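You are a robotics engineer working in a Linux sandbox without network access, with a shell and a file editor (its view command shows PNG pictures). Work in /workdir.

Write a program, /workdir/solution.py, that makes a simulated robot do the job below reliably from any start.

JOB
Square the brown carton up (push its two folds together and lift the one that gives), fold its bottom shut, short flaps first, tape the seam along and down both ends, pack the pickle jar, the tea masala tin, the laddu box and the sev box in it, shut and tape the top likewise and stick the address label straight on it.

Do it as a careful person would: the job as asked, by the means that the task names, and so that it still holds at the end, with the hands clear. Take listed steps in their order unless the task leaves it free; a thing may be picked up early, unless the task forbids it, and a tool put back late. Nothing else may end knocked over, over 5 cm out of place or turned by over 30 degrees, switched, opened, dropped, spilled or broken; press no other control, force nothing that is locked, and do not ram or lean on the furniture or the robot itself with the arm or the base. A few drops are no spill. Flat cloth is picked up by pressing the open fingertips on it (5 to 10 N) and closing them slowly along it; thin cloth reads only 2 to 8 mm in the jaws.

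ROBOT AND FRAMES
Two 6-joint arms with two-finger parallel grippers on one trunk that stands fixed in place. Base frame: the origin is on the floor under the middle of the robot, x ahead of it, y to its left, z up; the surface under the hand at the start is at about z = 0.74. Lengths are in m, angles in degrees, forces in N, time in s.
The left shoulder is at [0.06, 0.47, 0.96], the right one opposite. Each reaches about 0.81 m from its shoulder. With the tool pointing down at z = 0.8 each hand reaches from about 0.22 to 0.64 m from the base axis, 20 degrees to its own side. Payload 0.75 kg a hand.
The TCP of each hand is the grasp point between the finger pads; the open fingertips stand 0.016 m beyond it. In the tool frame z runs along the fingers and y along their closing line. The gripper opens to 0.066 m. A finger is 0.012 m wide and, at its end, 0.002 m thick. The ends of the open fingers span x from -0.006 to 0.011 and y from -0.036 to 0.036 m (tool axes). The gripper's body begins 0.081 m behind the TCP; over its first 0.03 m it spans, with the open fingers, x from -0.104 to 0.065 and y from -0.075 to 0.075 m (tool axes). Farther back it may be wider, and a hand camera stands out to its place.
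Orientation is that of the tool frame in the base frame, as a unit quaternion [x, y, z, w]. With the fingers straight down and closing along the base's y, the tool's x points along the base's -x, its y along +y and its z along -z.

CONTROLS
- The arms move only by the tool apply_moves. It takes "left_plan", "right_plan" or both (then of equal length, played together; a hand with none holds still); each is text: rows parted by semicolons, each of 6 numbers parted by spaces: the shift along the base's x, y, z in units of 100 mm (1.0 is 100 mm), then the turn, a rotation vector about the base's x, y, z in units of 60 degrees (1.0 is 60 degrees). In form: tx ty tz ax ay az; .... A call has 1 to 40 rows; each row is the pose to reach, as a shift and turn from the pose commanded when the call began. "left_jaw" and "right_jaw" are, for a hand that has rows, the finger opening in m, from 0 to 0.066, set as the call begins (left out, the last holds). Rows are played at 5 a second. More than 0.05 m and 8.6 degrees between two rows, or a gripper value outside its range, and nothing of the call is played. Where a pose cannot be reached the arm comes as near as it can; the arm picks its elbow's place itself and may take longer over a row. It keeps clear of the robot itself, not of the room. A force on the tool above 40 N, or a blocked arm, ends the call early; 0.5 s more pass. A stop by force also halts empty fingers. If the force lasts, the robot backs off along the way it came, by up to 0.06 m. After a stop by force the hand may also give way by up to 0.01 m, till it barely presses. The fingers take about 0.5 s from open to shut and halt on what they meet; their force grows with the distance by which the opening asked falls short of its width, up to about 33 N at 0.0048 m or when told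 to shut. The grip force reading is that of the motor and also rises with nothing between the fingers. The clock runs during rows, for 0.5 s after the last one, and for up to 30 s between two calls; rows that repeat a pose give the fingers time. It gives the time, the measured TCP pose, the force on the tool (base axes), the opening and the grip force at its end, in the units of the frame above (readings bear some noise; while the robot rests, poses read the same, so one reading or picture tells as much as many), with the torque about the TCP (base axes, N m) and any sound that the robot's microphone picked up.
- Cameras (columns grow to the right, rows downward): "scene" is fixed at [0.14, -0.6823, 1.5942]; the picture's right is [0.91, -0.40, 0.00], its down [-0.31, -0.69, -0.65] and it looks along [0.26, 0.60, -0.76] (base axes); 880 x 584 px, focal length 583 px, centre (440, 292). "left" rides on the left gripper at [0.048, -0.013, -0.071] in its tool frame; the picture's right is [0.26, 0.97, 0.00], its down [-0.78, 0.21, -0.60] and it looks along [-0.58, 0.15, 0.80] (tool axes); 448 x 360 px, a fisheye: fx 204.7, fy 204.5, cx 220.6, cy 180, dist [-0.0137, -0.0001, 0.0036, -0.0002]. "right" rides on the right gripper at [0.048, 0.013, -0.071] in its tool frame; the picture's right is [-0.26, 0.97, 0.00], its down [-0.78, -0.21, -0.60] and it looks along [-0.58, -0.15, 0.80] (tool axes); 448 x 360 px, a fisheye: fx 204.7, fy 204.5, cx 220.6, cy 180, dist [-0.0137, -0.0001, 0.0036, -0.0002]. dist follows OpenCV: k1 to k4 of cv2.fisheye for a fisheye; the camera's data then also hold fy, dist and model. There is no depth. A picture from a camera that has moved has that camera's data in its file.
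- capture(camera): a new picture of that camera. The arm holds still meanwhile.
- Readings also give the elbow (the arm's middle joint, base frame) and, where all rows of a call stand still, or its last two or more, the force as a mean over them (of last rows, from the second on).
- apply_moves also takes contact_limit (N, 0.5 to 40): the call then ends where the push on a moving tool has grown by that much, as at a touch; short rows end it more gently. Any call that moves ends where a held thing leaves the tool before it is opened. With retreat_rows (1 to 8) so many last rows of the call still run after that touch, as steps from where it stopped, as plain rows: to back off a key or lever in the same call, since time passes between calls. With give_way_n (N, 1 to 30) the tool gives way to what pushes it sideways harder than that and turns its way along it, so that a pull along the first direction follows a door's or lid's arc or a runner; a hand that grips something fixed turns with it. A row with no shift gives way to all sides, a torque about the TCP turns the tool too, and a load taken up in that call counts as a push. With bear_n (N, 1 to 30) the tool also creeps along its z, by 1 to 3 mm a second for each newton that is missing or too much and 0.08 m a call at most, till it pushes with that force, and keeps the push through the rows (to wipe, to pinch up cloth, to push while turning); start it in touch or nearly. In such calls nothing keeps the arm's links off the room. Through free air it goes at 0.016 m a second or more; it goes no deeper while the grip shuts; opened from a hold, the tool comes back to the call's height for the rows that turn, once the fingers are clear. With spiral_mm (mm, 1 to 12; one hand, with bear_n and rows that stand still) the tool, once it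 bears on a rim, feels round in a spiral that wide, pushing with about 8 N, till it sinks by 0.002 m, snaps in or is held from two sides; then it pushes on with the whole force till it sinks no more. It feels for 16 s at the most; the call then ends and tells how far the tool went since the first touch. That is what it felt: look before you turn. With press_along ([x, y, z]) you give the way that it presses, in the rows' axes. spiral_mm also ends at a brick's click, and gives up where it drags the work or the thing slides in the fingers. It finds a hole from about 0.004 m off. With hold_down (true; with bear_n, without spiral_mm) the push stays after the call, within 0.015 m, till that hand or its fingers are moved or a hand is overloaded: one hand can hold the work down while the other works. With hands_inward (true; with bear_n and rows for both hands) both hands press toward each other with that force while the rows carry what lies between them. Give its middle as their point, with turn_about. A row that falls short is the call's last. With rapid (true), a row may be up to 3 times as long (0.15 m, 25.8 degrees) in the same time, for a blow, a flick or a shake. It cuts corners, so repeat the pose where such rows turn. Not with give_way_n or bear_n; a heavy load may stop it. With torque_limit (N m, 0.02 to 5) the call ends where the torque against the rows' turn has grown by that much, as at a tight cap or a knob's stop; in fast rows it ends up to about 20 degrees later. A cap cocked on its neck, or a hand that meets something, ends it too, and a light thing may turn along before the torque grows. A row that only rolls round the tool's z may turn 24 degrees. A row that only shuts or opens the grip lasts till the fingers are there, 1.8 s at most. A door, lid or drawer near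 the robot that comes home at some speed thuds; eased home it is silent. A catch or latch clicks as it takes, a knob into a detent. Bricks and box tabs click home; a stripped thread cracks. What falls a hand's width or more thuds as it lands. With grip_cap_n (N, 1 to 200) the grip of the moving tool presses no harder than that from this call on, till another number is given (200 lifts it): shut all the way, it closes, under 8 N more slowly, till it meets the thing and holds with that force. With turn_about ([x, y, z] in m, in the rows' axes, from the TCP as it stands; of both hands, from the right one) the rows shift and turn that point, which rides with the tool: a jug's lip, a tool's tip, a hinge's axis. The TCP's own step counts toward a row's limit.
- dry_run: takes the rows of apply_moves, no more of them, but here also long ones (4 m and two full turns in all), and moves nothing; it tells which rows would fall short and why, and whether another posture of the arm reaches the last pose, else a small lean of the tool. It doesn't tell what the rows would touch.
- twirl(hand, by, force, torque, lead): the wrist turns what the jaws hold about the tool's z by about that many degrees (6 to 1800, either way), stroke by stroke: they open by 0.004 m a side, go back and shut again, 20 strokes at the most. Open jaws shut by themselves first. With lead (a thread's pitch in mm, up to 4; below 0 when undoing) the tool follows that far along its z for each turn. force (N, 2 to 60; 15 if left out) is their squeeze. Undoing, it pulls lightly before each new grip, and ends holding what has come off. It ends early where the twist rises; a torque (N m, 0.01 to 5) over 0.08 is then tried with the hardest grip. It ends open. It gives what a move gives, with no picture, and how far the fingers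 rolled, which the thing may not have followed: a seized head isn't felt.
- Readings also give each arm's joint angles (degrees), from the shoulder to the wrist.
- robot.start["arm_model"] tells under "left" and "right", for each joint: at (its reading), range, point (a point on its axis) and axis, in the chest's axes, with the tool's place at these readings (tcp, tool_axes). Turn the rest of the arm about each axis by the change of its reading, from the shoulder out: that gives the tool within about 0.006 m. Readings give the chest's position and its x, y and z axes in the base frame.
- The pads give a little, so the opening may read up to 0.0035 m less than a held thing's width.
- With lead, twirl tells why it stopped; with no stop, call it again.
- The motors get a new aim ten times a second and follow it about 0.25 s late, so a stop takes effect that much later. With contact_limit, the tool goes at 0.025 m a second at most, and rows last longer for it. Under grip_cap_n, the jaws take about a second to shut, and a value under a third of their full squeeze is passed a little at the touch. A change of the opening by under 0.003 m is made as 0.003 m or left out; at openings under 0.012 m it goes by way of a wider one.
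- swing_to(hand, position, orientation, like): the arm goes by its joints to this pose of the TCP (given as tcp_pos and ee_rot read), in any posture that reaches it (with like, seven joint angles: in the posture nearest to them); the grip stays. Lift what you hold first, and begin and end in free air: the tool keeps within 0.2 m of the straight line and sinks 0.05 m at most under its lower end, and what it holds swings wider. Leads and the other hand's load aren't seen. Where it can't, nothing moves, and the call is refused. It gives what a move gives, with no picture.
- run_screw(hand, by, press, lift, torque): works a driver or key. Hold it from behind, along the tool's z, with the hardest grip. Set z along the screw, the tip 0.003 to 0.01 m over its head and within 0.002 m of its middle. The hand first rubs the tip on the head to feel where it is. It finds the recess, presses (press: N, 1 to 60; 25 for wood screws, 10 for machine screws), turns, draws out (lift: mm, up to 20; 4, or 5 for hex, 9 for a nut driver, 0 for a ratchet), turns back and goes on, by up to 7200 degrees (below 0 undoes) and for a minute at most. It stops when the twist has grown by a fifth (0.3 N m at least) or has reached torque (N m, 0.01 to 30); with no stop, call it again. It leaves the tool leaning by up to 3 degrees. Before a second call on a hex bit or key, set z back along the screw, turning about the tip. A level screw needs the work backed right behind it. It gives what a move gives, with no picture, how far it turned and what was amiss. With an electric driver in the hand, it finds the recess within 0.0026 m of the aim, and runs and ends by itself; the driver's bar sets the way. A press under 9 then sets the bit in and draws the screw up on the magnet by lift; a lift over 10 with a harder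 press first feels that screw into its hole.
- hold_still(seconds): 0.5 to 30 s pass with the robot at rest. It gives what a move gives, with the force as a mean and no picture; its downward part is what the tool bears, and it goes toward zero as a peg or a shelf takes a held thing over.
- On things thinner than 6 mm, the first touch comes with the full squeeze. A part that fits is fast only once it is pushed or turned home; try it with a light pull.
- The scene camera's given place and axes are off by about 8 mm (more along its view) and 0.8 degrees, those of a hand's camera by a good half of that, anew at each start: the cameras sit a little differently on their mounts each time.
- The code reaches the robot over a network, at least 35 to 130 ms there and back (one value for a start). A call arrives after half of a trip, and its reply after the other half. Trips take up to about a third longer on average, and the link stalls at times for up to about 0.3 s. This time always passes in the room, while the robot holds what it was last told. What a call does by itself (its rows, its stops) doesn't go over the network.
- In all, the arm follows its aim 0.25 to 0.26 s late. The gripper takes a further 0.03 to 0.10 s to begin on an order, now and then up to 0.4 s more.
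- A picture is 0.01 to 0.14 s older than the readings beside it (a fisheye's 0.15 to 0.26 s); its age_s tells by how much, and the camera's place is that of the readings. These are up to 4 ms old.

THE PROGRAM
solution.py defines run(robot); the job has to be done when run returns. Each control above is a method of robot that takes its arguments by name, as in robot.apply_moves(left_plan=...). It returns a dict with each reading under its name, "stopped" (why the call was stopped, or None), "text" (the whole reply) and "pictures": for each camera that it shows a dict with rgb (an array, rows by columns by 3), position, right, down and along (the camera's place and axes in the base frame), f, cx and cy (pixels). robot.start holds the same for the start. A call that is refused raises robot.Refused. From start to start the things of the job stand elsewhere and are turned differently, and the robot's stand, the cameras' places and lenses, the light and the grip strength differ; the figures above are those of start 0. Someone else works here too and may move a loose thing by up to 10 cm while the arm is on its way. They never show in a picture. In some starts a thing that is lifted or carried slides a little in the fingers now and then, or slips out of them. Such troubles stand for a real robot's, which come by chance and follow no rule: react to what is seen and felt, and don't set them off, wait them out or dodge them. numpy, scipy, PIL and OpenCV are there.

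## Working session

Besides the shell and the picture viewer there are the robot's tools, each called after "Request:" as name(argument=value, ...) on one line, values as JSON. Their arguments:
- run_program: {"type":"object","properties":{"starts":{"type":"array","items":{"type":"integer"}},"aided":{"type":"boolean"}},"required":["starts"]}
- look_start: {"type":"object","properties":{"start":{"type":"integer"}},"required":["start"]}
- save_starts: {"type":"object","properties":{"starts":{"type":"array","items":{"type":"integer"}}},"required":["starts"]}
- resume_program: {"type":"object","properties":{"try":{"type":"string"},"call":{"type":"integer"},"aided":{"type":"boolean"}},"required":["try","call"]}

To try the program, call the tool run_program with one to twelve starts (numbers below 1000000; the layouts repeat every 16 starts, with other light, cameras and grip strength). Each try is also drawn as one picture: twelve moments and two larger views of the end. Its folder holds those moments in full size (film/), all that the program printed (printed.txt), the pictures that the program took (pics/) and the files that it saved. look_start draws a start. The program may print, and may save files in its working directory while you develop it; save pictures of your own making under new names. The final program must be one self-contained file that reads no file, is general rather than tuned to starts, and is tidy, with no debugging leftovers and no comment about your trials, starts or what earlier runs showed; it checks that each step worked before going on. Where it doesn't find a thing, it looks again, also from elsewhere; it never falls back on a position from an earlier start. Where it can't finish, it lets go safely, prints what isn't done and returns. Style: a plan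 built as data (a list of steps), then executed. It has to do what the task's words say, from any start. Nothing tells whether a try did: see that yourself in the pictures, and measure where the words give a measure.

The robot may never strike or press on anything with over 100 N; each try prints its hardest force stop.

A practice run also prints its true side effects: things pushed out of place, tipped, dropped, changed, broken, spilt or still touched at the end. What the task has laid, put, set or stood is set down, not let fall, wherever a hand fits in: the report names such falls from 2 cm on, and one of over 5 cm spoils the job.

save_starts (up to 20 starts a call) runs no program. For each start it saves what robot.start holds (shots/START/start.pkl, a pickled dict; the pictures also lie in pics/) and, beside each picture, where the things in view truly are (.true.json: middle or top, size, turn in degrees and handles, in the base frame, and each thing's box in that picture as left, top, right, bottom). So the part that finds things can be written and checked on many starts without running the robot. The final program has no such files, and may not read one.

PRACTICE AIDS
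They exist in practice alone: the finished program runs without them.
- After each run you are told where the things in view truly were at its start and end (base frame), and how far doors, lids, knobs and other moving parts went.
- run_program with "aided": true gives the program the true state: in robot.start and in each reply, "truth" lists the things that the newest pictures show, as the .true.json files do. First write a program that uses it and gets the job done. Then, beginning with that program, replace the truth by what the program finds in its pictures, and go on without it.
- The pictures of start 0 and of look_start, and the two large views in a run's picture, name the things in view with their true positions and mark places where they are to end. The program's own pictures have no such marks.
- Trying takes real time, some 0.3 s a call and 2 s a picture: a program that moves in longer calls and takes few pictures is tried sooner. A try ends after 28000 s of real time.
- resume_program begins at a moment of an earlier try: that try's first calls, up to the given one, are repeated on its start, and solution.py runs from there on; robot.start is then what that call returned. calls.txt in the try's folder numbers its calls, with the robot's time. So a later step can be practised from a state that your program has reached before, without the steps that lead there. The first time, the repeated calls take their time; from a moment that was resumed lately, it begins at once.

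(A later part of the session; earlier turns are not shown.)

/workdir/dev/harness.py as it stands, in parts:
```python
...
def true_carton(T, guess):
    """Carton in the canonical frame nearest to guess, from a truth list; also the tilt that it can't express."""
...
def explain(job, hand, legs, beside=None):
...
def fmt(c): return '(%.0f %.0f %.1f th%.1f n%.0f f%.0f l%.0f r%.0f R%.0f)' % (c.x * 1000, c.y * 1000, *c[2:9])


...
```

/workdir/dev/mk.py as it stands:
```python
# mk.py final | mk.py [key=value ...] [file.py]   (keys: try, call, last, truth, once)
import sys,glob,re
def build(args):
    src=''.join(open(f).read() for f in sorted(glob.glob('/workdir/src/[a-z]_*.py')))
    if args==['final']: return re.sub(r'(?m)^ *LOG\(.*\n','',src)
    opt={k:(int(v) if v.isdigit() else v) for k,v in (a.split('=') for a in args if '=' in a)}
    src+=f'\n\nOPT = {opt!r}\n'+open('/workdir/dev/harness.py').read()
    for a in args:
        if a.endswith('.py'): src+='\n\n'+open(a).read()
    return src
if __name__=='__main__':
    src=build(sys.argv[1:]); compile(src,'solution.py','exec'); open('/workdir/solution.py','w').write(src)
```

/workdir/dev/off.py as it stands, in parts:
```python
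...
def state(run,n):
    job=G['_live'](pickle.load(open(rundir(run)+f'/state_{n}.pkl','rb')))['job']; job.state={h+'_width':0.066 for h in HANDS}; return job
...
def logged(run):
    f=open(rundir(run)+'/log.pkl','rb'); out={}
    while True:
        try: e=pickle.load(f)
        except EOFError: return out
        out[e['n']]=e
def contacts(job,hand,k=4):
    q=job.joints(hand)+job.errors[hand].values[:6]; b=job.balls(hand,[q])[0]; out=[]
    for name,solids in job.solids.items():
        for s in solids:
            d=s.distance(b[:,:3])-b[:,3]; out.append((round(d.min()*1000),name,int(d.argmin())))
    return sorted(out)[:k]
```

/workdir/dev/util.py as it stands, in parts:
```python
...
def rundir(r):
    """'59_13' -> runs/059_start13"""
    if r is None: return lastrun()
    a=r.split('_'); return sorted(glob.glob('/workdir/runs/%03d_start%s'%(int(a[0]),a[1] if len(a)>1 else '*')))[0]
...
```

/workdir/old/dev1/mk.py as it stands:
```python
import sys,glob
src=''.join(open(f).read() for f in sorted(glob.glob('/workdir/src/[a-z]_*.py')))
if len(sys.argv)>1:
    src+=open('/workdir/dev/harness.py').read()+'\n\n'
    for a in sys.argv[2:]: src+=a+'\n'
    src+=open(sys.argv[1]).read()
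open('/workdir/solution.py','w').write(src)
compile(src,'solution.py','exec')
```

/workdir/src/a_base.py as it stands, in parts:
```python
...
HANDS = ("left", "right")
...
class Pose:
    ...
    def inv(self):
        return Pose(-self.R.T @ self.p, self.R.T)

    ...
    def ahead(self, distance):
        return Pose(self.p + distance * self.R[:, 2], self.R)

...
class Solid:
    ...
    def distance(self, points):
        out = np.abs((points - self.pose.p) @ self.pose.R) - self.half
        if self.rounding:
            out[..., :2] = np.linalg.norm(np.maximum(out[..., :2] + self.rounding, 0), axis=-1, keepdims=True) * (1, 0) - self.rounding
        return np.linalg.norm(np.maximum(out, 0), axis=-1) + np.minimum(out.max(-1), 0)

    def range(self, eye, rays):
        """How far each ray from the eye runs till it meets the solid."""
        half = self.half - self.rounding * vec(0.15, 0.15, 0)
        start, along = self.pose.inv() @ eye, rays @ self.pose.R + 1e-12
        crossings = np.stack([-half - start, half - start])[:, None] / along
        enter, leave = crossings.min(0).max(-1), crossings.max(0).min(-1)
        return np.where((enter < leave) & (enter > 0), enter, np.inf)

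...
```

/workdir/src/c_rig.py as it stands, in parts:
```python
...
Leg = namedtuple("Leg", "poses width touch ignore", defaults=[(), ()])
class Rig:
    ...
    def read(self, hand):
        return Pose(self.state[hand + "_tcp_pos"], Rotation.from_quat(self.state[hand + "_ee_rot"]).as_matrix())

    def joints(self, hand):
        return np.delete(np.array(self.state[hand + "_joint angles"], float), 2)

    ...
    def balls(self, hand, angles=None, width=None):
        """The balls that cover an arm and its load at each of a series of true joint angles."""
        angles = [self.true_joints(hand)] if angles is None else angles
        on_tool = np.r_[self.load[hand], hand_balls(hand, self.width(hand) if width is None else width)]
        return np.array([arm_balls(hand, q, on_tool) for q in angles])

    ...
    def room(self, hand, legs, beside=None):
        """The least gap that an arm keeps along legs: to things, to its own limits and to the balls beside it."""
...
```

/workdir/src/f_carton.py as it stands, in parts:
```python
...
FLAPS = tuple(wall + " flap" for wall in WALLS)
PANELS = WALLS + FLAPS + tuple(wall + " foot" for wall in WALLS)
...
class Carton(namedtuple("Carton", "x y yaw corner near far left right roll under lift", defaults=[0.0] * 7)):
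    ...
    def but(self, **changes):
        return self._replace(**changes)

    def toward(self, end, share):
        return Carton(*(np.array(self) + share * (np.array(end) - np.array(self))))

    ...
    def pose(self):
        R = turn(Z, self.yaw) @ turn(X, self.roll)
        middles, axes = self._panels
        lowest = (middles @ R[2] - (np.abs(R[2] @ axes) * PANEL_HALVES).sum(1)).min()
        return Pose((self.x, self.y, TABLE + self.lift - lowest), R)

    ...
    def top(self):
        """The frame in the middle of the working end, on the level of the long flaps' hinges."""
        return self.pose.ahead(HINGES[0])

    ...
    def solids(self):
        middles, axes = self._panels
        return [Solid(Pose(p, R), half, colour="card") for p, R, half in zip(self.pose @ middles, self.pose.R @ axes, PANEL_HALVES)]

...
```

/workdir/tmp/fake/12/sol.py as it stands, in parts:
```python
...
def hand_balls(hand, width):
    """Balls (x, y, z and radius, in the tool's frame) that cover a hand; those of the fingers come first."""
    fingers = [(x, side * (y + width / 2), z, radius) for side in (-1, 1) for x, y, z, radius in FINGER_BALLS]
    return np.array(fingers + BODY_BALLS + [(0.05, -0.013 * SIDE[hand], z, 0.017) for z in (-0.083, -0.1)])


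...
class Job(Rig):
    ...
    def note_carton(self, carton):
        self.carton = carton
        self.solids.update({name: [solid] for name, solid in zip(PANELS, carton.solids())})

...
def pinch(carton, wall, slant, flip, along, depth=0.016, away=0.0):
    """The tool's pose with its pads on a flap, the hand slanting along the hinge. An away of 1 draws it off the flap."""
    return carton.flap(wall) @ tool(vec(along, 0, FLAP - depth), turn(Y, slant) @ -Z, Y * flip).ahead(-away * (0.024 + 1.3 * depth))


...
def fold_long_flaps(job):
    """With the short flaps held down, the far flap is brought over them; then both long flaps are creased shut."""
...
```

```bash
cd /workdir; cat dev/off.py dev/harness.py dev/lg dev/fake.py dev/allfake.sh | head -330
```

```text
from util import *
import mk
G={'__name__':'x'}; exec(mk.build([]),G); G['LOG']=lambda *a:None; globals().update({k:v for k,v in G.items() if not k.startswith('__')})
def state(run,n):
    job=G['_live'](pickle.load(open(rundir(run)+f'/state_{n}.pkl','rb')))['job']; job.state={h+'_width':0.066 for h in HANDS}; return job
def fakejob(n):
    job=G['_live'](pickle.load(open(f'/workdir/tmp/fake/{n}/job.pkl','rb')))['job']; job.state={h+'_width':0.066 for h in HANDS}; return job
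def logged(run):
    f=open(rundir(run)+'/log.pkl','rb'); out={}
    while True:
        try: e=pickle.load(f)
        except EOFError: return out
        out[e['n']]=e
def contacts(job,hand,k=4):
    q=job.joints(hand)+job.errors[hand].values[:6]; b=job.balls(hand,[q])[0]; out=[]
    for name,solids in job.solids.items():
        for s in solids:
            d=s.distance(b[:,:3])-b[:,3]; out.append((round(d.min()*1000),name,int(d.argmin())))
    return sorted(out)[:k]


# ================= dev harness (not in the final program)
import pickle, json, time, traceback, os, sys
np.set_printoptions(precision=4, suppress=True, linewidth=200)
OPT = globals().get('OPT', {})
FAKE = globals().get('FAKE')
if 'at' in OPT:
    for _item in str(OPT['at']).split(','):
        _run, _start, _call = _item.split('_')
        if os.getcwd().endswith('_start' + _start): OPT.update({'try': f'{int(_run):03d}_start{_start}', 'call': int(_call)})


class Spy:
    def __init__(self, robot):
        self._r, self.start, self.Refused = robot, robot.start, robot.Refused
        self.n = OPT.get('call', 0); self.last = robot.start
        self.truth = {t['name']: t for t in robot.start.get('truth', [])}; self.fresh = []
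        self.f = open('log.pkl', 'wb'); self.tag = ''

    def __getattr__(self, name):
        def call(**kw):
            self.n += 1
            r = getattr(self._r, name)(**kw)
            if 'time_s' in r and 'left_tcp_pos' in r: self.last = r
            self.fresh = r.get('truth', []) or []
            for t in self.fresh: self.truth[t['name']] = t
            pickle.dump(dict(n=self.n, name=name, kw=kw, reply={k: v for k, v in r.items() if k != 'pictures'}, tag=self.tag,
                             state={k: v for k, v in self.last.items() if k not in ('pictures', 'text', 'truth', 'arm_model')}), self.f)
            self.f.flush()
            if r.get('stopped'): LOG(f'  [{self.n}] stopped:', r['stopped'])
            if r.get('heard'): LOG(f'  [{self.n}] heard', r['heard'])
            return r
        return call


_logf = None


def LOG(*a):
    global _logf
    if _logf is None: _logf = open('log.txt', 'w')
    print(' '.join(str(x) for x in a).replace('np.float64', '').replace('np.int64', '').replace('0000000001', '').replace('00000', ''), file=_logf, flush=True)


def _plain(o):
    if isinstance(o, Carton): return {'__carton__': [float(x) for x in o]}
    if isinstance(o, dict): return {k: _plain(v) for k, v in o.items()}
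    if isinstance(o, (list, tuple)): return type(o)(_plain(v) for v in o)
    if hasattr(o, '__dict__') and type(o).__name__ in globals() and not isinstance(o, np.ndarray):
        d = {k: _plain(v) for k, v in o.__dict__.items() if k not in ('robot', 'state', 'colours', 'murk', 'evidences', 'views')}
        return {'__cls__': type(o).__name__, **d, **({'evidences': {}} if isinstance(o, View) else {})}
    return o


def _live(o):
    if isinstance(o, dict):
        if '__carton__' in o: return Carton(*o['__carton__'])
        d = {k: _live(v) for k, v in o.items() if k != '__cls__'}
        if '__cls__' in o:
            if 'cylinder' in d: d['rounding'] = d['half'][0] if d.pop('cylinder') else 0.0
            obj = object.__new__(globals()[o['__cls__']]); obj.__dict__.update(d); return obj
        return d
    if isinstance(o, (list, tuple)): return type(o)(_live(v) for v in o)
    return o


def keep(kind, n, **things):
    if FAKE: return
    os.makedirs('v', exist_ok=True); pickle.dump(_plain(things), open(f'v/{n:04d}_{kind}.pkl', 'wb'))


_oldview = Rig.view


def _view(self, camera):
    v = _oldview(self, camera); v.n = self.robot.n; v.camera = camera
    v.truth = list(self.robot.fresh)
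    if not FAKE:
        os.makedirs('v', exist_ok=True); pickle.dump(_plain(v), open(f'v/{self.robot.n:04d}_{camera}.pkl', 'wb'))
    return v


Rig.view = _view


def true_carton(T, guess):
    """Carton in the canonical frame nearest to guess, from a truth list; also the tilt that it can't express."""
    T = {t['name'].replace('brown carton', '').strip(): t for t in T if 'brown carton' in t['name']}
    th = T['left wall']['now'] if 'left wall' in T else 180 - T['back wall']['now'] if 'back wall' in T else None
    if th is None: return None, 0
    c, s = cos_sin(th)
    W = {'front': vec(-0.07 * c, 0.07 * s + 0.002, 0), 'back': vec(0.07 * c, -0.07 * s - 0.002, 0),
         'left': vec(-0.105 - 0.002 * s, -0.002 * c, 0), 'right': vec(0.105 + 0.002 * s, 0.002 * c, 0)}
    out = []
    for n, t in T.items():
        w = n.split()
        if n == '': out.append((W['front'], t['centre']))
        elif w[-1] == 'wall': out.append((W[w[0]], t['centre']))
        elif w[-1] == 'flap': out.append((W[w[0]] + Z * (0.048 if w[0] in ('front', 'back') else 0.044) * (1 if w[1] == 'top' else -1), t['pivot']))
    if len(out) < 4: return None, 0
    a, b = np.array([o[0] for o in out]), np.array([o[1] for o in out])
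    R = Rotation.align_vectors(b - b.mean(0), a - a.mean(0))[0].as_matrix(); p = b.mean(0) - R @ a.mean(0)
    if guess.under > 45: end, names = 'top', ('back', 'front', 'left', 'right'); th = 180 - th
    else: end, names = 'bottom', ('front', 'back', 'left', 'right'); R = R @ turn(X, 180)
    roll = np.degrees(np.arctan2(R[2, 1], R[2, 2])); snapped = 90.0 * round(roll / 90)
    flaps = [T.get(f'{n} {end} flap', {}).get('now', g) for n, g in zip(names, guess[4:8])]
    return Carton(p[0], p[1], heading(R[:, 0]), th, *flaps, snapped, guess.under), np.hypot(roll - snapped, np.degrees(R[2, 0]))


def explain(job, hand, legs, beside=None):
    out = []
    for k, leg in enumerate(legs):
        angles, slack = job.ease(hand, leg.poses)
        spare = [joints_for(hand, p)[1] for p in leg.poses]
        out.append((slack, f'L{k} reach@{np.argmin(spare)}' if abs(min(spare) - 0.004 - slack) < 1e-9 else f'L{k} joints {angles.min(0).round()}..{angles.max(0).round()}'))
        balls = job.balls(hand, angles, leg.width)
        for name, solids in job.solids.items():
            if name in leg.ignore: continue
            f = balls.shape[1] - BEHIND_FINGERS if name in leg.touch else 0
            for s in solids:
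                d = s.distance(balls[:, f:, :3]) - balls[:, f:, 3]; i, j = np.unravel_index(d.argmin(), d.shape)
                out.append((d.min(), f'L{k}@{i} ball{j + f} {name}'))
        if beside is not None: out.append((apart(balls[:, None], beside).min() - 0.012, f'L{k} other arm'))
    d, text = min(out)
    return f'<{d * 1000:.0f} {text}>' if d < 0.006 else ''


def caller(): return [f.name for f in traceback.extract_stack() if f.name not in ('caller', 'choose', 'choose_pair', 'best_pair')][-1]


def troubled(job, e):
    tb = traceback.extract_tb(e.__traceback__)[1:]
    return ('  (again)',) if tb[0].name == 'logged' else (f'!! [{job.robot.n}] recovery {job.attempt}', repr(e), [(f.name, f.lineno) for f in tb])


def fmt(c): return '(%.0f %.0f %.1f th%.1f n%.0f f%.0f l%.0f r%.0f R%.0f)' % (c.x * 1000, c.y * 1000, *c[2:9])


_track = track_carton


def track_carton(views, guesses, rigid=False):
    if FAKE: return guesses[0], 1.0
    t0 = time.time(); c, q = _track(views, guesses, rigid)
    T = {t['name']: t for v in views for t in v.truth}
    t, tilt = true_carton(list(T.values()), guesses[0]) if T else (None, 0)
    keep('track', views[-1].n, views=[f'{v.n:04d}_{v.camera}' for v in views], guesses=list(guesses), rigid=rigid, truth=t, found=c)
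    LOG(f'  track [{views[-1].n}] {fmt(c)} q{q:.2f} {time.time() - t0:.1f}s' + (f' true {fmt(t)}' + (f' tilt {tilt:.0f}' if tilt > 2 else '') if t else ''))
    if t and OPT.get('truth') and (q < 0.55 or (np.abs(np.array(c[:9]) - t[:9]) > (0.012, 0.012, 3, 4, 15, 15, 15, 15, 1)).any()):
        LOG('    -> truth used'); return t, 1.0
    return c, q


def true_thing(T, name):
    t = {t['name']: t for t in T}.get('red tape gun' if name == GUN else name)
    if t is None: return None
    P = flat_pose(*t['centre'][:2], t['yaw'] + (90 if name == LABEL else 0), THINGS[name].level)
    return P @ Pose((0.141, -0.05, 0)) if name == GUN else P


_find = find_thing


def find_thing(views, name, near=None, reach=0.12):
    if FAKE: return (near or true_thing(FAKE['world'], name)), 1.0
    t0 = time.time(); P, q = _find(views, name, near, reach)
    t = true_thing([t for v in views for t in v.truth], name)
    keep('find' + name[:3], views[-1].n, views=[f'{v.n:04d}_{v.camera}' for v in views], name=name, near=near, reach=reach, truth=t, found=P)
    LOG(f'  find [{views[-1].n}] {name} {(P.p[:2] * 1000).round(0)} {heading(P.R[:, 0]):.1f} q{q:.2f} {time.time() - t0:.1f}s'
        + (f' err {((P.p - t.p)[:2] * 1000).round(0)} {wrap(heading(P.R[:, 0]) - heading(t.R[:, 0]), 180):.1f}' if t else ''))
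    if t and OPT.get('truth') and (P.gap(Pose(t.p, P.R))[0] > 0.012 or q < 0.45 or name not in (JAR, TIN) and abs(wrap(heading(P.R[:, 0]) - heading(t.R[:, 0]), 180)) > 5):
        return (t if near is None or t.gap(near)[1] < 90 else t @ Pose(R=turn(Z, 180))), 1.0
    return P, q


def true_gun(T, G0):
    t = {t['name']: t for t in T}.get('red tape gun')
    if t is None or not t.get('handles'): return None
    h, c = np.array(t['handles'][0]), np.array(t['centre']); d = G0.R.T @ (c - h)
    R = G0.R @ turn(Y, -np.degrees(np.arctan2(d[2], d[0]))); R = R @ turn(Z, heading(R.T @ (c - h)) - 10.25)
    return Pose((h + c) / 2 - R @ vec(-0.188, 0.0415, 0), R)


_held = find_held


def find_held(view, name, expected, pivot, spread):
    if FAKE: return expected, 1.0
    P, q = _held(view, name, expected, pivot, spread); t = true_gun(view.truth, expected) if name == GUN else None
    keep('held' + name[:3], view.n, views=[f'{view.n:04d}_{view.camera}'], name=name, expected=expected, spread=spread, truth=t, found=P)
    def six(Q): return (Pose().to(expected.inv() @ Q) * np.repeat([1000, 57.3], 3)).round(0)
    LOG(f'  held [{view.n}] {name} {six(P)} q{q:.2f}' + (f' true {six(t)}' if t else ''))
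    return (t, 1.0) if t and OPT.get('truth') else (P, q)


if FAKE:
    bare_spots = lambda job: []
    label_on_carton = lambda job: label_spots(job.carton)[0] if job.robot.tag[:5] == 'press' or 'LAID' in FAKE else FAKE.update(LAID=1)
_move = Rig.move


def _spied(self, *a, **k):
    try: _move(self, *a, **k)
    finally:
        if OPT.get('spy') and not FAKE and self.robot.n >= OPT.get('spy') and self.carton is not None:
            v = self.view('scene'); t, tilt = true_carton(v.truth, self.carton); text = fmt(t) + f' tilt {tilt:.0f}' if t else ''
            if t and self.held.get('right', [0])[0] == GUN:
                E = self.pose('right') @ self.held['right'][1].inv(); g = true_gun(v.truth, E)
                for name, P in (('told', self.goal('right') @ self.held['right'][1].inv()), ('true', g)):
                    if P is not None:
                        P = (t.top if name == 'true' else self.carton.top).inv() @ P
                        text += f' {name} {(P.p * 1000).round(0)} lean {np.degrees(np.arctan2(P.R[0, 0], -P.R[2, 0])):.0f}'
            LOG(f'     spy [{v.n}]', text)


Rig.move = _spied


def run(robot):
    robot = Spy(robot); first = 0; t0 = time.time()
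    if 'call' in OPT:
        S = _live(pickle.load(open(f'/workdir/runs/{OPT["try"]}/state_{OPT["call"]}.pkl', 'rb')))
        job, first = S['job'], OPT.get('first', S['index']); job.robot, job.state = robot, robot.start
        for k, v in Job(robot if FAKE else type('R', (), dict(start={**robot.start, 'pictures': S.get('pictures') or pickle.load(open('/workdir/shots/0/start.pkl', 'rb'))['pictures']}))).__dict__.items(): job.__dict__.setdefault(k, v)
    else:
        job = Job(robot)
    for index in range(first, OPT.get('last', len(PLAN) - 1) + 1):
        words, step, *arguments = PLAN[index]; robot.tag = words
        LOG(f'== {index} {words} [{robot.n}] sim {robot.last["time_s"]:.0f} real {time.time() - t0:.0f}')
        if FAKE and FAKE['before'](job, index): continue
        if not FAKE: pickle.dump(_plain(dict(job=job, index=index)), open(f'state_{robot.n}.pkl', 'wb'))

        def logged(job, *arguments):
            try: step(job, *arguments)
            except Exception as e:
                LOG(f'!! [{robot.n}] attempt {job.attempt}', repr(e), [(f.name, f.lineno) for f in traceback.extract_tb(e.__traceback__)[1:]])
                if OPT.get('once') or FAKE: raise SystemExit from e
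                raise
        try: trouble = carry_out(job, logged, *arguments)
        except SystemExit as e:
            trouble = e
            if not isinstance(e.__cause__, (Failure, robot.Refused)): LOG(traceback.format_exc())
            if not FAKE: job.view('scene')
        if trouble is not None:
            LOG('STOPPED at', index, words)
            if not FAKE and not OPT.get('once'): give_up(job, trouble, index)
            return
    if not FAKE: pickle.dump(_plain(dict(job=job, index=index + 1)), open(f'state_{robot.n}.pkl', 'wb'))
    LOG(f'== END [{robot.n}] sim {robot.last["time_s"]:.0f} real {time.time() - t0:.0f}')
    if 'after' in globals(): after(job)
#!/bin/bash
# lg RUN [START] : condensed log
for d in /workdir/runs/$(printf %03d $((10#$1)))_start${2:-*}; do echo "# $(basename $d)"; grep -v "${V:- mv\|vantage}" $d/log.txt | cut -c1-${W:-170}; done
# fake.py LAYOUT [last]: runs the plan against an ideal kinematic robot, perception = expectation
import sys,os,pickle,numpy as np
from scipy.spatial.transform import Rotation
sys.path.insert(0,'/workdir/dev')
from mk import build
from lay2 import world
def fake(n,last=99):
    os.makedirs(f'/workdir/tmp/fake/{n}',exist_ok=True); os.chdir(f'/workdir/tmp/fake/{n}')
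    T=world(n)
    if 'red tape gun' not in T: T['red tape gun']=dict(centre=[0.46,T['address label']['centre'][1]+0.17,0.769],yaw=-2)
    if 'address label' not in T: T['address label']=dict(centre=[0.39,T['red tape gun']['centre'][1]-0.17,0.815],yaw=-95)
    for k,t in T.items(): t['name']=k
    def before(job,index):
        g['JOB']=job
        if index==0:
            c,_=g['true_carton'](list(T.values()),g['Carton'](0,0,0,2)); job.note_carton(c)
            from util import start_view
            job.edge=g['find_table_edge']([start_view(n,'scene',g)]); g['LOG']('flat',g['fmt'](c),'edge',job.edge.p,g['heading'](job.edge.R[:,0])); job.park('left','right'); return True
        f.grip={'pack':0.045,'tape':0.022}.get(g['PLAN'][index][0][:4],0.0026)
        if index>last: return True
    g={'__name__':'sol','FAKE':dict(world=list(T.values()),before=before)}
    src=build([]).replace('if not -0.0065 < slack < 0.011','if 0').replace('if force > 21','if 1').replace('folds.carton(88)','folds.carton(80)')
    open('sol.py','w').write(src); exec(compile(src,'sol.py','exec'),g)
    class Fake:
        class Refused(Exception): pass
        def __init__(s):
            s.start=pickle.load(open(f'/workdir/shots/{n}/start.pkl','rb')); s.pics=s.start['pictures']
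            s.st={k:v for k,v in s.start.items() if k!='pictures'}; s.st['stopped']=None; s.st['text']=''; s.grip=0
        def apply_moves(s,**k):
            for h in ('left','right'):
                if h+'_jaw' in k: s.st[h+'_width']=k[h+'_jaw'] or (s.grip if h=='right' or s.grip!=0.022 else 0)
                if h+'_plan' not in k: continue
                rows=np.array([r.split() for r in k[h+'_plan'].split(';')],float)/np.repeat([10,3/np.pi],3)
                P=getattr(s,h,g['Pose'](s.st[h+'_tcp_pos'],Rotation.from_quat(s.st[h+'_ee_rot']).as_matrix()))
                Q=P.nudged(rows[-1]); setattr(s,h,Q); q=g['joints_for'](h,Q)[0]
                q=q-sys._getframe(2).f_locals['rows'][-1][h][2]; Q=g['chain'](h,q)[2]
                s.st[h+'_tcp_pos']=list(Q.p); s.st[h+'_ee_rot']=list(Rotation.from_matrix(Q.R).as_quat()); s.st[h+'_joint angles']=list(np.insert(q,2,0))
            s.st['time_s']+=len(rows)/5+0.5
            return dict(s.st)
        def capture(s,camera): return dict(pictures={camera:s.pics[camera]})
        def hold_still(s,seconds): s.st['time_s']+=seconds; return dict(s.st)
    f=Fake(); g['run'](f); return g
if __name__=='__main__': fake(*map(int,sys.argv[1:]))
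cd /workdir/dev
echo ${1:-0 1 2 3 4 5 6 7 8 9 10 11 12 13 14 15} | tr ' ' '\n' | OMP_NUM_THREADS=1 xargs -P2 -I{} python3 fake.py {}
for n in ${1:-0 1 2 3 4 5 6 7 8 9 10 11 12 13 14 15}; do echo "--- $n"; grep -B1 -A1 '!!' ../tmp/fake/$n/log.txt | grep -v " mv"| cut -c1-200; grep END ../tmp/fake/$n/log.txt; done
```

```bash
cd /workdir; for s in 0 2 3 6 7 10 11 12; do echo "# $s"; grep -E "^==|^!!|station|STOPPED" runs/078_start$s/log.txt | cut -c1-150 | awk '{ if ($1=="==") printf "%s%s ", $2, $(NF-4); else print "\n  " $0 }'; echo; done
```

```text
# 0
0[0] 1[30] 2[38] 3[87] 4[99] 
    station [  0.405  -0.07  -32.   ] 0.0134
5[111] 6[120] 7[140] 
  !! [149] attempt 0 Failure("the right arm can't follow its path") [('tape_seam', 1955), ('travel', 538), ('_spied', 2504), ('move', 429), ('_paced', 6

  !! [174] attempt 1 Failure('a move was out of reach') [('tape_seam', 1955), ('travel', 538), ('_spied', 2504), ('move', 434), ('_play', 633)]

  !! [177] recovery 2 Failure('a move was stopped in row 3 (right hand): the arm was blocked') [('withdraw', 2262), ('back_off', 526), ('_spied', 2504),

  !! [182] recovery 3 Failure('a move was stopped in row 6 (right hand): the arm was blocked') [('withdraw', 2267), ('put_gun_back', 1928), ('travel', 5

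  !! [185] recovery 4 Failure('a move was stopped in row 3 (right hand): the arm was blocked') [('withdraw', 2262), ('back_off', 526), ('_spied', 2504),

  STOPPED at 7 tape the bottom

# 2
0[0] 1[34] 2[42] 3[95] 4[107] 
    station [  0.345  -0.01  -26.   ] 0.0097
5[119] 
  !! [122] attempt 0 Failure("the carton isn't where it was") [('fold_short_flaps', 1750), ('push_flaps', 1741), ('confirm_carton', 1245)]
6[139] 
  !! [149] attempt 0 Failure('a move was stopped in row 14 (right hand): the force on the tool passed its limit at 46 N (the readings are from after the

  !! [157] attempt 1 Failure('the hands have no room') [('fold_long_flaps', 1799), ('choose_pair', 513)]

  !! [165] attempt 2 Failure('the hands have no room') [('fold_long_flaps', 1799), ('choose_pair', 513)]

  !! [173] attempt 3 Failure('the hands have no room') [('fold_long_flaps', 1799), ('choose_pair', 513)]

  !! [181] attempt 4 Failure('the hands have no room') [('fold_long_flaps', 1799), ('choose_pair', 513)]

  STOPPED at 6 fold the bottom's long flaps

# 3
0[0] 1[32] 2[40] 3[79] 4[91] 
    station [  0.375  -0.07  -32.   ] 0.0145

  !! [94] attempt 0 Failure("the carton isn't where it was") [('bring_to_tape', 1888), ('carry', 1616), ('confirm_carton', 1245)]

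    station [  0.375  -0.07  -32.   ] 0.0145

  !! [105] attempt 1 Failure("the carton isn't where it was") [('bring_to_tape', 1888), ('carry', 1616), ('confirm_carton', 1245)]

    station [  0.375  -0.07  -32.   ] 0.0145
5[125] 6[134] 7[153] 
  !! [157] attempt 0 Failure("the tape gun isn't where it was") [('tape_seam', 1954), ('take_gun', 1898), ('confirm', 1235)]

  !! [169] attempt 1 Failure("the tape gun isn't where it was") [('tape_seam', 1954), ('take_gun', 1898), ('confirm', 1235)]

  !! [181] attempt 2 Failure("the tape gun isn't where it was") [('tape_seam', 1954), ('take_gun', 1898), ('confirm', 1235)]

  !! [193] attempt 3 Failure("the tape gun isn't where it was") [('tape_seam', 1954), ('take_gun', 1898), ('confirm', 1235)]

  !! [205] attempt 4 Failure("the tape gun isn't where it was") [('tape_seam', 1954), ('take_gun', 1898), ('confirm', 1235)]

  STOPPED at 7 tape the bottom

# 6
0[0] 1[32] 2[40] 3[79] 4[103] 
    station [  0.405  -0.07  -32.   ] 0.0134
5[115] 6[124] 7[143] 
  !! [152] attempt 0 Failure("the right arm can't follow its path") [('tape_seam', 1955), ('travel', 538), ('_spied', 2504), ('move', 429), ('_paced', 6

  !! [177] attempt 1 Failure('a move was out of reach') [('tape_seam', 1955), ('travel', 538), ('_spied', 2504), ('move', 434), ('_play', 633)]

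  !! [180] recovery 2 Failure('a move was stopped in row 3 (right hand): the arm was blocked') [('withdraw', 2262), ('back_off', 526), ('_spied', 2504),

  !! [185] recovery 3 Failure('a move was stopped in row 4 (right hand): the arm was blocked') [('withdraw', 2267), ('put_gun_back', 1928), ('travel', 5

  !! [188] recovery 4 Failure('a move was stopped in row 3 (right hand): the arm was blocked') [('withdraw', 2262), ('back_off', 526), ('_spied', 2504),

  STOPPED at 7 tape the bottom

# 7
0[0] 1[32] 2[54] 3[84] 
  !! [99] attempt 0 Failure("the carton isn't where it was") [('stand_up', 1639), ('carry', 1616), ('confirm_carton', 1245)]

  !! [110] attempt 1 Failure("the carton isn't where it was") [('stand_up', 1639), ('carry', 1616), ('confirm_carton', 1245)]
4[142] 
    station [  0.375  -0.07  -32.   ] 0.0145
5[154] 6[163] 
  !! [166] attempt 0 Failure("the carton isn't where it was") [('fold_long_flaps', 1805), ('confirm_carton', 1245)]
7[193] 8[233] 9[250] 
  !! [253] attempt 0 Failure("the carton isn't where it was") [('stand_up', 1639), ('carry', 1616), ('confirm_carton', 1245)]

  !! [264] attempt 1 Failure("the carton isn't where it was") [('stand_up', 1639), ('carry', 1616), ('confirm_carton', 1245)]
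10[284] 11[293] 
  !! [296] attempt 0 Failure("the carton isn't where it was") [('spread_flaps', 1756), ('push_flaps', 1741), ('confirm_carton', 1245)]
12[313] 13[330] 14[346] 15[362] 16[378] 17[383] 
  !! [386] attempt 0 Failure("the carton isn't where it was") [('raise_flaps', 1762), ('push_flaps', 1741), ('confirm_carton', 1245)]

  !! [397] attempt 1 Failure("the carton isn't where it was") [('raise_flaps', 1762), ('push_flaps', 1741), ('confirm_carton', 1245)]
18[414] 19[423] 
    station [  0.39  -0.07 -32.  ] 0.0141

  !! [426] attempt 0 Failure("the carton isn't where it was") [('bring_to_tape', 1888), ('carry', 1616), ('confirm_carton', 1245)]

    station [  0.39  -0.07 -32.  ] 0.0141

  !! [437] attempt 1 Failure("the carton isn't where it was") [('bring_to_tape', 1888), ('carry', 1616), ('confirm_carton', 1245)]

    station [  0.39  -0.07 -32.  ] 0.0141
20[457] 21[466] 22[485] 23[525] 
  !! [542] attempt 0 Failure('a move was out of reach') [('stick_label', 2198), ('lay_label', 2174), ('_spied', 2504), ('move', 434), ('_play', 633)]
24[550] 25[557] END[558] 
# 10
0[0] 1[30] 2[38] 3[89] 
  !! [92] attempt 0 Failure("the carton isn't where it was") [('stand_up', 1638), ('carry', 1616), ('confirm_carton', 1245)]

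  !! [115] attempt 1 Failure("the carton isn't where it was") [('stand_up', 1639), ('carry', 1616), ('confirm_carton', 1245)]
4[135] 
    station [  0.375  -0.07  -32.   ] 0.0145
5[147] 6[156] 7[175] 
  !! [185] attempt 0 Failure('a move was out of reach') [('tape_seam', 1955), ('travel', 538), ('_spied', 2504), ('move', 434), ('_play', 633)]

  !! [188] recovery 1 Failure('a move was stopped in row 3 (right hand): the arm was blocked') [('withdraw', 2262), ('back_off', 526), ('_spied', 2504),
8[243] 9[254] 
  !! [257] attempt 0 Failure("the carton isn't where it was") [('stand_up', 1639), ('carry', 1616), ('confirm_carton', 1245)]

  !! [268] attempt 1 Failure("the carton isn't where it was") [('stand_up', 1639), ('carry', 1616), ('confirm_carton', 1245)]
10[288] 
  !! [291] attempt 0 Failure("the carton isn't where it was") [('spread_flaps', 1756), ('push_flaps', 1741), ('confirm_carton', 1245)]

  !! [302] attempt 1 Failure("the carton isn't where it was") [('spread_flaps', 1756), ('push_flaps', 1741), ('confirm_carton', 1245)]

  !! [319] attempt 2 Failure("the flaps don't stay spread") [('spread_flaps', 1758)]

  !! [336] attempt 3 Failure("the flaps don't stay spread") [('spread_flaps', 1758)]

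  !! [353] attempt 4 Failure("the flaps don't stay spread") [('spread_flaps', 1758)]

  STOPPED at 10 spread the short flaps

# 11
0[0] 1[32] 2[40] 3[89] 4[101] 
    station [  0.375  -0.07  -32.   ] 0.0144
5[113] 6[122] 
  !! [132] attempt 0 Failure('a move was stopped in row 14 (right hand): the force on the tool passed its limit at 47 N (the readings are from after the

  !! [136] recovery 1 Slipped('a move was stopped in row 5 (left hand): the held thing left the tool') [('withdraw', 2265), ('park', 1250), ('travel', 5
7[163] 
  !! [172] attempt 0 Failure("the right arm can't follow its path") [('tape_seam', 1955), ('travel', 538), ('_spied', 2504), ('move', 429), ('_paced', 6

  !! [196] attempt 1 Failure("the right arm can't follow its path") [('tape_seam', 1955), ('travel', 538), ('_spied', 2504), ('move', 429), ('_paced', 6

  !! [220] attempt 2 Failure("the right arm can't follow its path") [('tape_seam', 1955), ('travel', 538), ('_spied', 2504), ('move', 429), ('_paced', 6

  !! [244] attempt 3 Failure("the right arm can't follow its path") [('tape_seam', 1955), ('travel', 538), ('_spied', 2504), ('move', 429), ('_paced', 6

  !! [268] attempt 4 Failure("the right arm can't follow its path") [('tape_seam', 1955), ('travel', 538), ('_spied', 2504), ('move', 429), ('_paced', 6

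  STOPPED at 7 tape the bottom

# 12
0[0] 1[32] 2[40] 3[89] 4[101] 
    station [  0.36  -0.03 -26.  ] 0.0119
5[113] 6[122] 
  !! [132] attempt 0 Failure('a move was stopped in row 14 (right hand): the force on the tool passed its limit at 48 N (the readings are from after the
7[159] 
  !! [168] attempt 0 Failure("the right arm can't follow its path") [('tape_seam', 1955), ('travel', 538), ('_spied', 2504), ('move', 429), ('_paced', 6

  !! [192] attempt 1 Failure("the right arm can't follow its path") [('tape_seam', 1955), ('travel', 538), ('_spied', 2504), ('move', 429), ('_paced', 6

  !! [216] attempt 2 Failure("the right arm can't follow its path") [('tape_seam', 1955), ('travel', 538), ('_spied', 2504), ('move', 429), ('_paced', 6

  !! [240] attempt 3 Failure("the right arm can't follow its path") [('tape_seam', 1955), ('travel', 538), ('_spied', 2504), ('move', 429), ('_paced', 6

  !! [264] attempt 4 Failure("the right arm can't follow its path") [('tape_seam', 1955), ('travel', 538), ('_spied', 2504), ('move', 429), ('_paced', 6

  STOPPED at 7 tape the bottom
```

```bash
cd /workdir; W=200 V="vantage" dev/lg 79 11 | head -70
```

```text
# 079_start11
== 6 fold the bottom's long flaps [122] sim 230 real 0
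  choose fold_long_flaps 0.0008 [((0.0182), (-45, 1, -0.08), ''), ((0.0008), (24, 15, 1, -0.01), '<4 L0@2 ball38 far flap>')]
   mv 123 ('l', [-2, 2, -1, 1, 0, 0], [-1, -1, 2]) ('r', [2, -2, -2, -2, 1, 0], [-3, -4, -2])
     spy [124] (387 -64 -31.8 th89.4 n1 f0 l76 r72 R0) tilt 0
  track [126] (380 -72 -32.6 th91.0 n0 f0 l72 r72 R0) q0.61 0.2s true (387 -64 -31.8 th89.4 n1 f0 l76 r72 R0)
   mv 127 ('l', [2, -1, 0, 0, 0, 0], [-2, 3, 1])
     spy [128] (387 -65 -31.8 th89.4 n1 f0 l76 r72 R0) tilt 0
   mv 129 ('l', [1, 0, 0, 0, 0, 0], [-2, 3, 0])
     spy [130] (387 -65 -31.9 th89.1 n1 f0 l76 r72 R0) tilt 0
   mv 131 ('r', [-5, 3, 4, 1, 0, 0], [0, 2, 5])
     spy [132] (391 -66 -31.0 th90.9 n-2 f0 l91 r93 R0) tilt 0
   mv 133 ('l', [1, 1, 2, 0, 0, 0], [2, 5, 2])
     spy [134] (389 -66 -31.7 th92.6 n-2 f48 l94 r96 R0) tilt 0
   mv 135 ('r', [-3, 2, 0, 0, 0, 0], [0, 0, -2])
     spy [136] (388 -68 -31.8 th92.6 n-2 f48 l89 r84 R0) tilt 1
  choose push_long_flap right 0.0194 (0.0, (-122.68809873756138), 15, 15, 135) 
   mv 137 ('r', [1, -1, 4, -1, 2, 1], [-4, -3, 0])
     spy [138] (388 -68 -31.9 th92.6 n-2 f48 l89 r84 R0) tilt 1
   mv 139 ('r', [-1, -2, -3, -1, 0, 0], [-4, -7, -2])
     spy [140] (391 -66 -31.1 th92.2 n7 f48 l88 r84 R0) tilt 1
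   mv 141 ('r', [-1, -3, 0, -1, 0, 0], [-6, -9, 2])
     spy [142] (392 -63 -30.3 th91.7 n14 f49 l88 r85 R0) tilt 0
   left [ 3.  2.  1. -0. -0.  0.] [1.5 4.9 0.6]
   mv 143 ('r', [-2, -3, 1, -1, 0, 0], [-6, -9, 3])
     spy [144] (394 -60 -29.3 th91.0 n29 f49 l88 r86 R0) tilt 0
   left [ 5.  3.  0. -0.  0.  0.] [2.6 4.6 0.9]
   mv 145 ('r', [-1, -1, 5, 0, 0, 0], [-6, -10, 7])
     spy [146] (395 -60 -28.9 th90.6 n39 f50 l87 r86 R0) tilt 0
   left [ 5.  3.  0. -0.  0.  0.] [3.7 4.8 1.9]
   mv 147 ('r', [1, -2, 13, 1, -1, 0], [-8, -14, 14])
     spy [148] (399 -55 -27.6 th90.4 n40 f50 l87 r86 R0) tilt 0
   left [ 8.  7. -0.  0.  0.  1.] [ 1.9 12.7  0.5]
   mv 149 ('r', [3, 0, 24, 2, -1, 0], [-3, -11, 32])
     spy [150] (400 -54 -27.0 th90.4 n40 f50 l87 r86 R0) tilt 0
   left [ 9.  7. -1.  0.  0.  1.] [ 0.7 13.2  2.3]
  [151] stopped: stopped in row 2 (right hand): the force on the tool passed its limit at 45 N (the readings are from after the stop); the commanded pose is now the measured one
     spy [152] (400 -54 -27.0 th90.5 n40 f50 l87 r86 R0) tilt 0
!! [152] attempt 0 Failure('a move was stopped in row 2 (right hand): the force on the tool passed its limit at 45 N (the readings are from after the stop)') [('fold_long_flaps', 1814), ('push_long_fl
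STOPPED at 6 fold the bottom's long flaps
```

```bash
cd /workdir/dev; cat > /tmp/t.py <<'E'
from off import *
L=logged('79_11'); job=state('78_11',122)
for n in (141,143,145,147,149,151):
    job.state=L[n]['state']; T=L[n+1]['reply']['truth']; c,tilt=true_carton(T,job.carton); job.note_carton(c)
    print(n,fmt(c),round(tilt,1),[ (t['name'][13:],t['now']) for t in T if 'bottom flap' in t['name']])
    for h in HANDS:
        q=job.joints(h)+job.errors[h].values[:6]; b=job.balls(h,[q])[0]
        s=job.solids['near flap'][0]; d=s.distance(b[:,:3])-b[:,3]
        print('   ',h,contacts(job,h,3),'near flap',round(d.min()*1000),int(d.argmin()), (c.top.inv()@job.pose(h).ahead(0.016).p*1000).round(0))
E
PYTHONPATH=/workdir/dev:$PYTHONPATH python3 /tmp/t.py; ls /workdir/runs/079_start11/pics | head -40
```

```text
141 (392 -63 -30.3 th91.7 n14 f49 l88 r85 R0) 0.0 [('front bottom flap', 14.5), ('left bottom flap', 88.1), ('back bottom flap', 48.8), ('right bottom flap', 85.1)]
    left [(-9, 'far flap', 15), (20, 'near flap', 4), (23, 'left flap', 0)] near flap 20 4 [-72.  31.  28.]
    right [(7, 'near flap', 10), (46, 'near', 0), (53, 'left flap', 9)] near flap 7 10 [ -7. -73.  47.]
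143 (394 -60 -29.3 th91.0 n29 f49 l88 r86 R0) 0.0 [('front bottom flap', 28.7), ('left bottom flap', 87.6), ('back bottom flap', 49.4), ('right bottom flap', 85.8)]
    left [(-8, 'far flap', 15), (9, 'near flap', 4), (22, 'left flap', 0)] near flap 9 4 [-71.  31.  28.]
    right [(8, 'near flap', 9), (42, 'near', 0), (48, 'left flap', 0)] near flap 8 9 [ -8. -62.  43.]
145 (395 -60 -28.9 th90.6 n39 f50 l87 r86 R0) 0.0 [('front bottom flap', 39.4), ('left bottom flap', 87.3), ('back bottom flap', 49.5), ('right bottom flap', 86.4)]
    left [(-8, 'far flap', 14), (-1, 'near flap', 3), (22, 'left flap', 0)] near flap -1 3 [-71.  30.  28.]
    right [(7, 'near flap', 9), (38, 'near', 0), (43, 'left flap', 9)] near flap 7 9 [ -8. -55.  37.]
147 (399 -55 -27.6 th90.4 n40 f50 l87 r86 R0) 0.1 [('front bottom flap', 39.7), ('left bottom flap', 87.1), ('back bottom flap', 49.5), ('right bottom flap', 86.2)]
    left [(-8, 'far flap', 14), (0, 'near flap', 3), (22, 'left flap', 0)] near flap 0 3 [-71.  31.  27.]
    right [(6, 'near flap', 9), (37, 'near', 0), (42, 'left flap', 9)] near flap 6 9 [ -9. -54.  36.]
149 (400 -54 -27.0 th90.4 n40 f50 l87 r86 R0) 0.1 [('front bottom flap', 40.3), ('left bottom flap', 87.1), ('back bottom flap', 50.0), ('right bottom flap', 86.3)]
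    left [(-8, 'far flap', 15), (0, 'near flap', 3), (21, 'left flap', 0)] near flap 0 3 [-70.  31.  27.]
    right [(5, 'near flap', 9), (36, 'near', 0), (42, 'left flap', 9)] near flap 5 9 [ -9. -53.  36.]
151 (400 -54 -27.0 th90.5 n40 f50 l87 r86 R0) 0.3 [('front bottom flap', 40.1), ('left bottom flap', 87.1), ('back bottom flap', 49.7), ('right bottom flap', 86.3)]
    left [(-8, 'far flap', 14), (0, 'near flap', 3), (21, 'left flap', 0)] near flap 0 3 [-71.  31.  27.]
    right [(6, 'near flap', 9), (37, 'near', 0), (42, 'left flap', 0)] near flap 6 9 [ -9. -53.  37.]
150_right.json
150_right.png
153_scene.json
153_scene.png
154_left.json
154_left.png
155_right.json
155_right.png
157_scene.json
157_scene.png
159_scene.json
159_scene.png
161_scene.json
161_scene.png
163_scene.json
163_scene.png
165_scene.json
165_scene.png
167_scene.json
167_scene.png
169_scene.json
169_scene.png
171_scene.json
171_scene.png
173_scene.json
173_scene.png
175_scene.json
175_scene.png
177_scene.json
177_scene.png
179_scene.json
179_scene.png
181_scene.json
181_scene.png
182_scene.json
182_scene.png
```

```bash
cd /workdir/dev; cat > /tmp/t.py <<'E'
from off import *
import re
for run,calls in (('78_0',[120]),('78_2',[139]),('78_3',[134]),('78_6',[124]),('78_7',[163,466]),('78_10',[156]),('78_11',[122]),('78_12',[122])):
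  L=logged(run); txt=open(rundir(run)+'/log.txt').read()
  for call in calls:
    job=state(run,call)
    # first left-jaw-shut call after `call`
    ns=[n for n in sorted(L) if n>call and L[n]['name']=='apply_moves' and L[n]['kw'].get('left_jaw')==0.0 and 'right_plan' not in L[n]['kw']]
    n=ns[0]
    T={}
    for k in range(call-3,n):
        for t in L.get(k,{}).get('reply',{}).get('truth',[]) or []: T[t['name']]=t
    c,tilt=true_carton(list(T.values()),job.carton)
    job.state=L[n+3]['state']; h='left'
    q=job.joints(h)+job.errors[h].values[:6]; b=job.balls(h,[q])[0]
    out=[]
    for a in range(20,91,10):
        s=c.but(near=a).solids()[PANELS.index('near flap')]; d=s.distance(b[:,:3])-b[:,3]; out.append(round(d.min()*1000))
    P=c.top.inv()@job.pose(h).ahead(0.016)
    opt=re.findall(r'choose fold_long_flaps.*',txt)[0 if call<400 else -1][23:90]
    print(run,n,fmt(c),(P.p*1000).round(0),out,opt,L[n+5]['reply']['stopped'] is not None)
E
PYTHONPATH=/workdir/dev:$PYTHONPATH python3 /tmp/t.py
```

```text
78_0 125 (410 -75 -33.6 th87.7 n-1 f-1 l78 r72 R0) [-60.  33.  32.] [21, 11, 4, -1, 2, 11, 14, 23] 0.0007 [((0.0174), (-60, -1, -0.08), ''), ((0.0007), (24, 15, 1, -0 False
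78_2 144 (349 -13 -26.1 th89.7 n-1 f-1 l84 r70 R0) [-70.  37.  30.] [17, 8, 5, 1, 6, 15, 22, 30] 0.0006 [((0.0182), (-45, 1, -0.08), ''), ((0.0006), (24, 15, 1, -0. True
78_3 139 (375 -76 -31.2 th87.4 n-1 f-1 l72 r72 R0) [-57.  39.  33.] [26, 17, 8, 6, 6, 13, 19, 26] 0.0008 [((0.0181), (-60, 1, -0.08), ''), ((0.0008), (24, 15, 1, -0. False
78_6 129 (407 -62 -33.8 th88.0 n-1 f-1 l71 r73 R0) [-54.  26.  32.] [14, 3, -2, -6, 2, 4, 9, 20] 0.0001 [((0.0181), (-60, 1, -0.08), ''), ((0.0001), (24, 10, 1, -0. False
78_7 179 (376 -74 -31.7 th87.2 n-1 f-1 l74 r75 R0) [-60.  37.  32.] [27, 16, 9, 4, 5, 12, 19, 26] 0.0008 [((0.0181), (-60, 1, -0.08), ''), ((0.0008), (24, 15, 1, -0. False
78_7 471 (388 -70 -32.5 th89.5 n-9 f2 l59 r75 R0) [-61.  39.  32.] [29, 21, 13, 7, 7, 14, 22, 29] 0.0065 [((0.018), (-60, 1, -0.08), ''), ((0.0065), (24, 10, 1, -0.0 False
78_10 161 (377 -77 -35.8 th87.9 n-1 f-1 l78 r71 R0) [-62.  36.  32.] [25, 15, 9, 3, 4, 13, 18, 26] 0.0007 [((0.0176), (-60, 1, -0.08), ''), ((0.0007), (24, 15, 1, -0. False
78_11 127 (387 -64 -31.8 th89.4 n1 f0 l76 r72 R0) [-70.  28.  29.] [9, 2, -4, -6, 4, 9, 15, 25] 0.0008 [((0.0182), (-45, 1, -0.08), ''), ((0.0008), (24, 15, 1, -0. True
78_12 127 (369 -38 -27.2 th89.3 n-1 f-1 l78 r74 R0) [-74.  40.  29.] [20, 11, 7, 2, 5, 15, 23, 31] 0.0 [((0.0182), (-45, 1, -0.08), ''), ((0.0), (24, 10, 1, -0.02), ' True
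```

```bash
cd /workdir/dev; cat > /tmp/t.py <<'E'
from off import *
job=state('78_11',122); c=job.carton
sweep=[c.but(near=a).solids()[PANELS.index('near flap')] for a in range(10,91,5)]
hb=hand_balls('left',0.003)
for far in (42,50):
  for slant in (-45,-60,-75,-90):
    row=[]
    for along,depth in ((-0.08,0.016),(-0.09,0.016),(-0.08,0.026),(-0.09,0.026),(-0.09,0.034)):
        P=pinch(c.but(far=far),'far',slant,1,along,depth); b=P@hb[:,:3]
        d=min((s.distance(b)-hb[:,3]).min() for s in sweep)
        d2=min((c.but(far=far,left=87,right=87).solids()[PANELS.index(n)].distance(b)-hb[:,3]).min() for n in ('left flap','left','far'))
        row.append((round(d*1000),round(d2*1000)))
    print(far,slant,row)
for run,call in (('78_11',122),('78_7',466),('78_2',139),('78_0',120)):
  job=state(run,call); c=job.carton; job.state=logged(run)[call-2]['state']
  print(run,fmt(c))
  arc=[c.toward(c.but(far=46.0),s) for s in np.linspace(0,1,5)]
  for slant in (-60,-75,-90):
    for flip in (1,-1):
        option=(slant,flip,-0.09,0.026)
        legs=[Leg([pinch(step,'far',*option,away=away)],width,ignore=FLAPS[1:]) for step,away,width in ((arc[0],1,0.03),(arc[0],0,0.03),(arc[-1],0,0.004))]
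        print('  ',option,round(job.room('left',legs),4),explain(job,'left',legs))
E
PYTHONPATH=/workdir/dev:$PYTHONPATH python3 /tmp/t.py
```

```text
42 -45 [(13, 26), (14, 27), (13, 19), (14, 19), (16, 13)]
42 -60 [(14, 27), (18, 27), (15, 20), (19, 20), (21, 14)]
42 -75 [(18, 22), (24, 24), (20, 16), (26, 16), (28, 10)]
42 -90 [(23, 14), (25, 20), (25, 8), (29, 13), (32, 7)]
50 -45 [(0, 22), (2, 22), (2, 15), (4, 16), (7, 11)]
50 -60 [(3, 21), (10, 21), (6, 14), (12, 15), (14, 10)]
50 -75 [(10, 17), (15, 18), (13, 11), (20, 12), (22, 6)]
50 -90 [(16, 10), (18, 15), (20, 5), (23, 8), (28, 3)]
78_11 (380 -73 -32.7 th91.0 n0 f0 l72 r72 R0)
   (-60, 1, -0.09, 0.026) 0.0171 
   (-60, -1, -0.09, 0.026) 0.0166 
   (-75, 1, -0.09, 0.026) 0.013 
   (-75, -1, -0.09, 0.026) 0.013 
   (-90, 1, -0.09, 0.026) 0.0092 
   (-90, -1, -0.09, 0.026) 0.008 
78_7 (394 -71 -32.7 th90.8 n-12 f3 l54 r78 R0)
   (-60, 1, -0.09, 0.026) 0.017 
   (-60, -1, -0.09, 0.026) 0.0146 
   (-75, 1, -0.09, 0.026) 0.0129 
   (-75, -1, -0.09, 0.026) -0.0072 <-5 L0@0 ball37 trunk>
   (-90, 1, -0.09, 0.026) -0.0135 <-10 L2@0 ball32 trunk>
   (-90, -1, -0.09, 0.026) -0.0135 <-10 L2@0 ball32 trunk>
78_2 (346 -14 -27.0 th90.6 n0 f-3 l81 r69 R0)
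   (-60, 1, -0.09, 0.026) 0.0172 
   (-60, -1, -0.09, 0.026) 0.0168 
   (-75, 1, -0.09, 0.026) 0.0132 
   (-75, -1, -0.09, 0.026) 0.0132 
   (-90, 1, -0.09, 0.026) 0.0094 
   (-90, -1, -0.09, 0.026) 0.0079 
78_0 (410 -78 -31.9 th86.8 n0 f0 l78 r72 R0)
   (-60, 1, -0.09, 0.026) 0.0171 
   (-60, -1, -0.09, 0.026) 0.0165 
   (-75, 1, -0.09, 0.026) 0.013 
   (-75, -1, -0.09, 0.026) 0.013 
   (-90, 1, -0.09, 0.026) 0.009 
   (-90, -1, -0.09, 0.026) 0.009 
```

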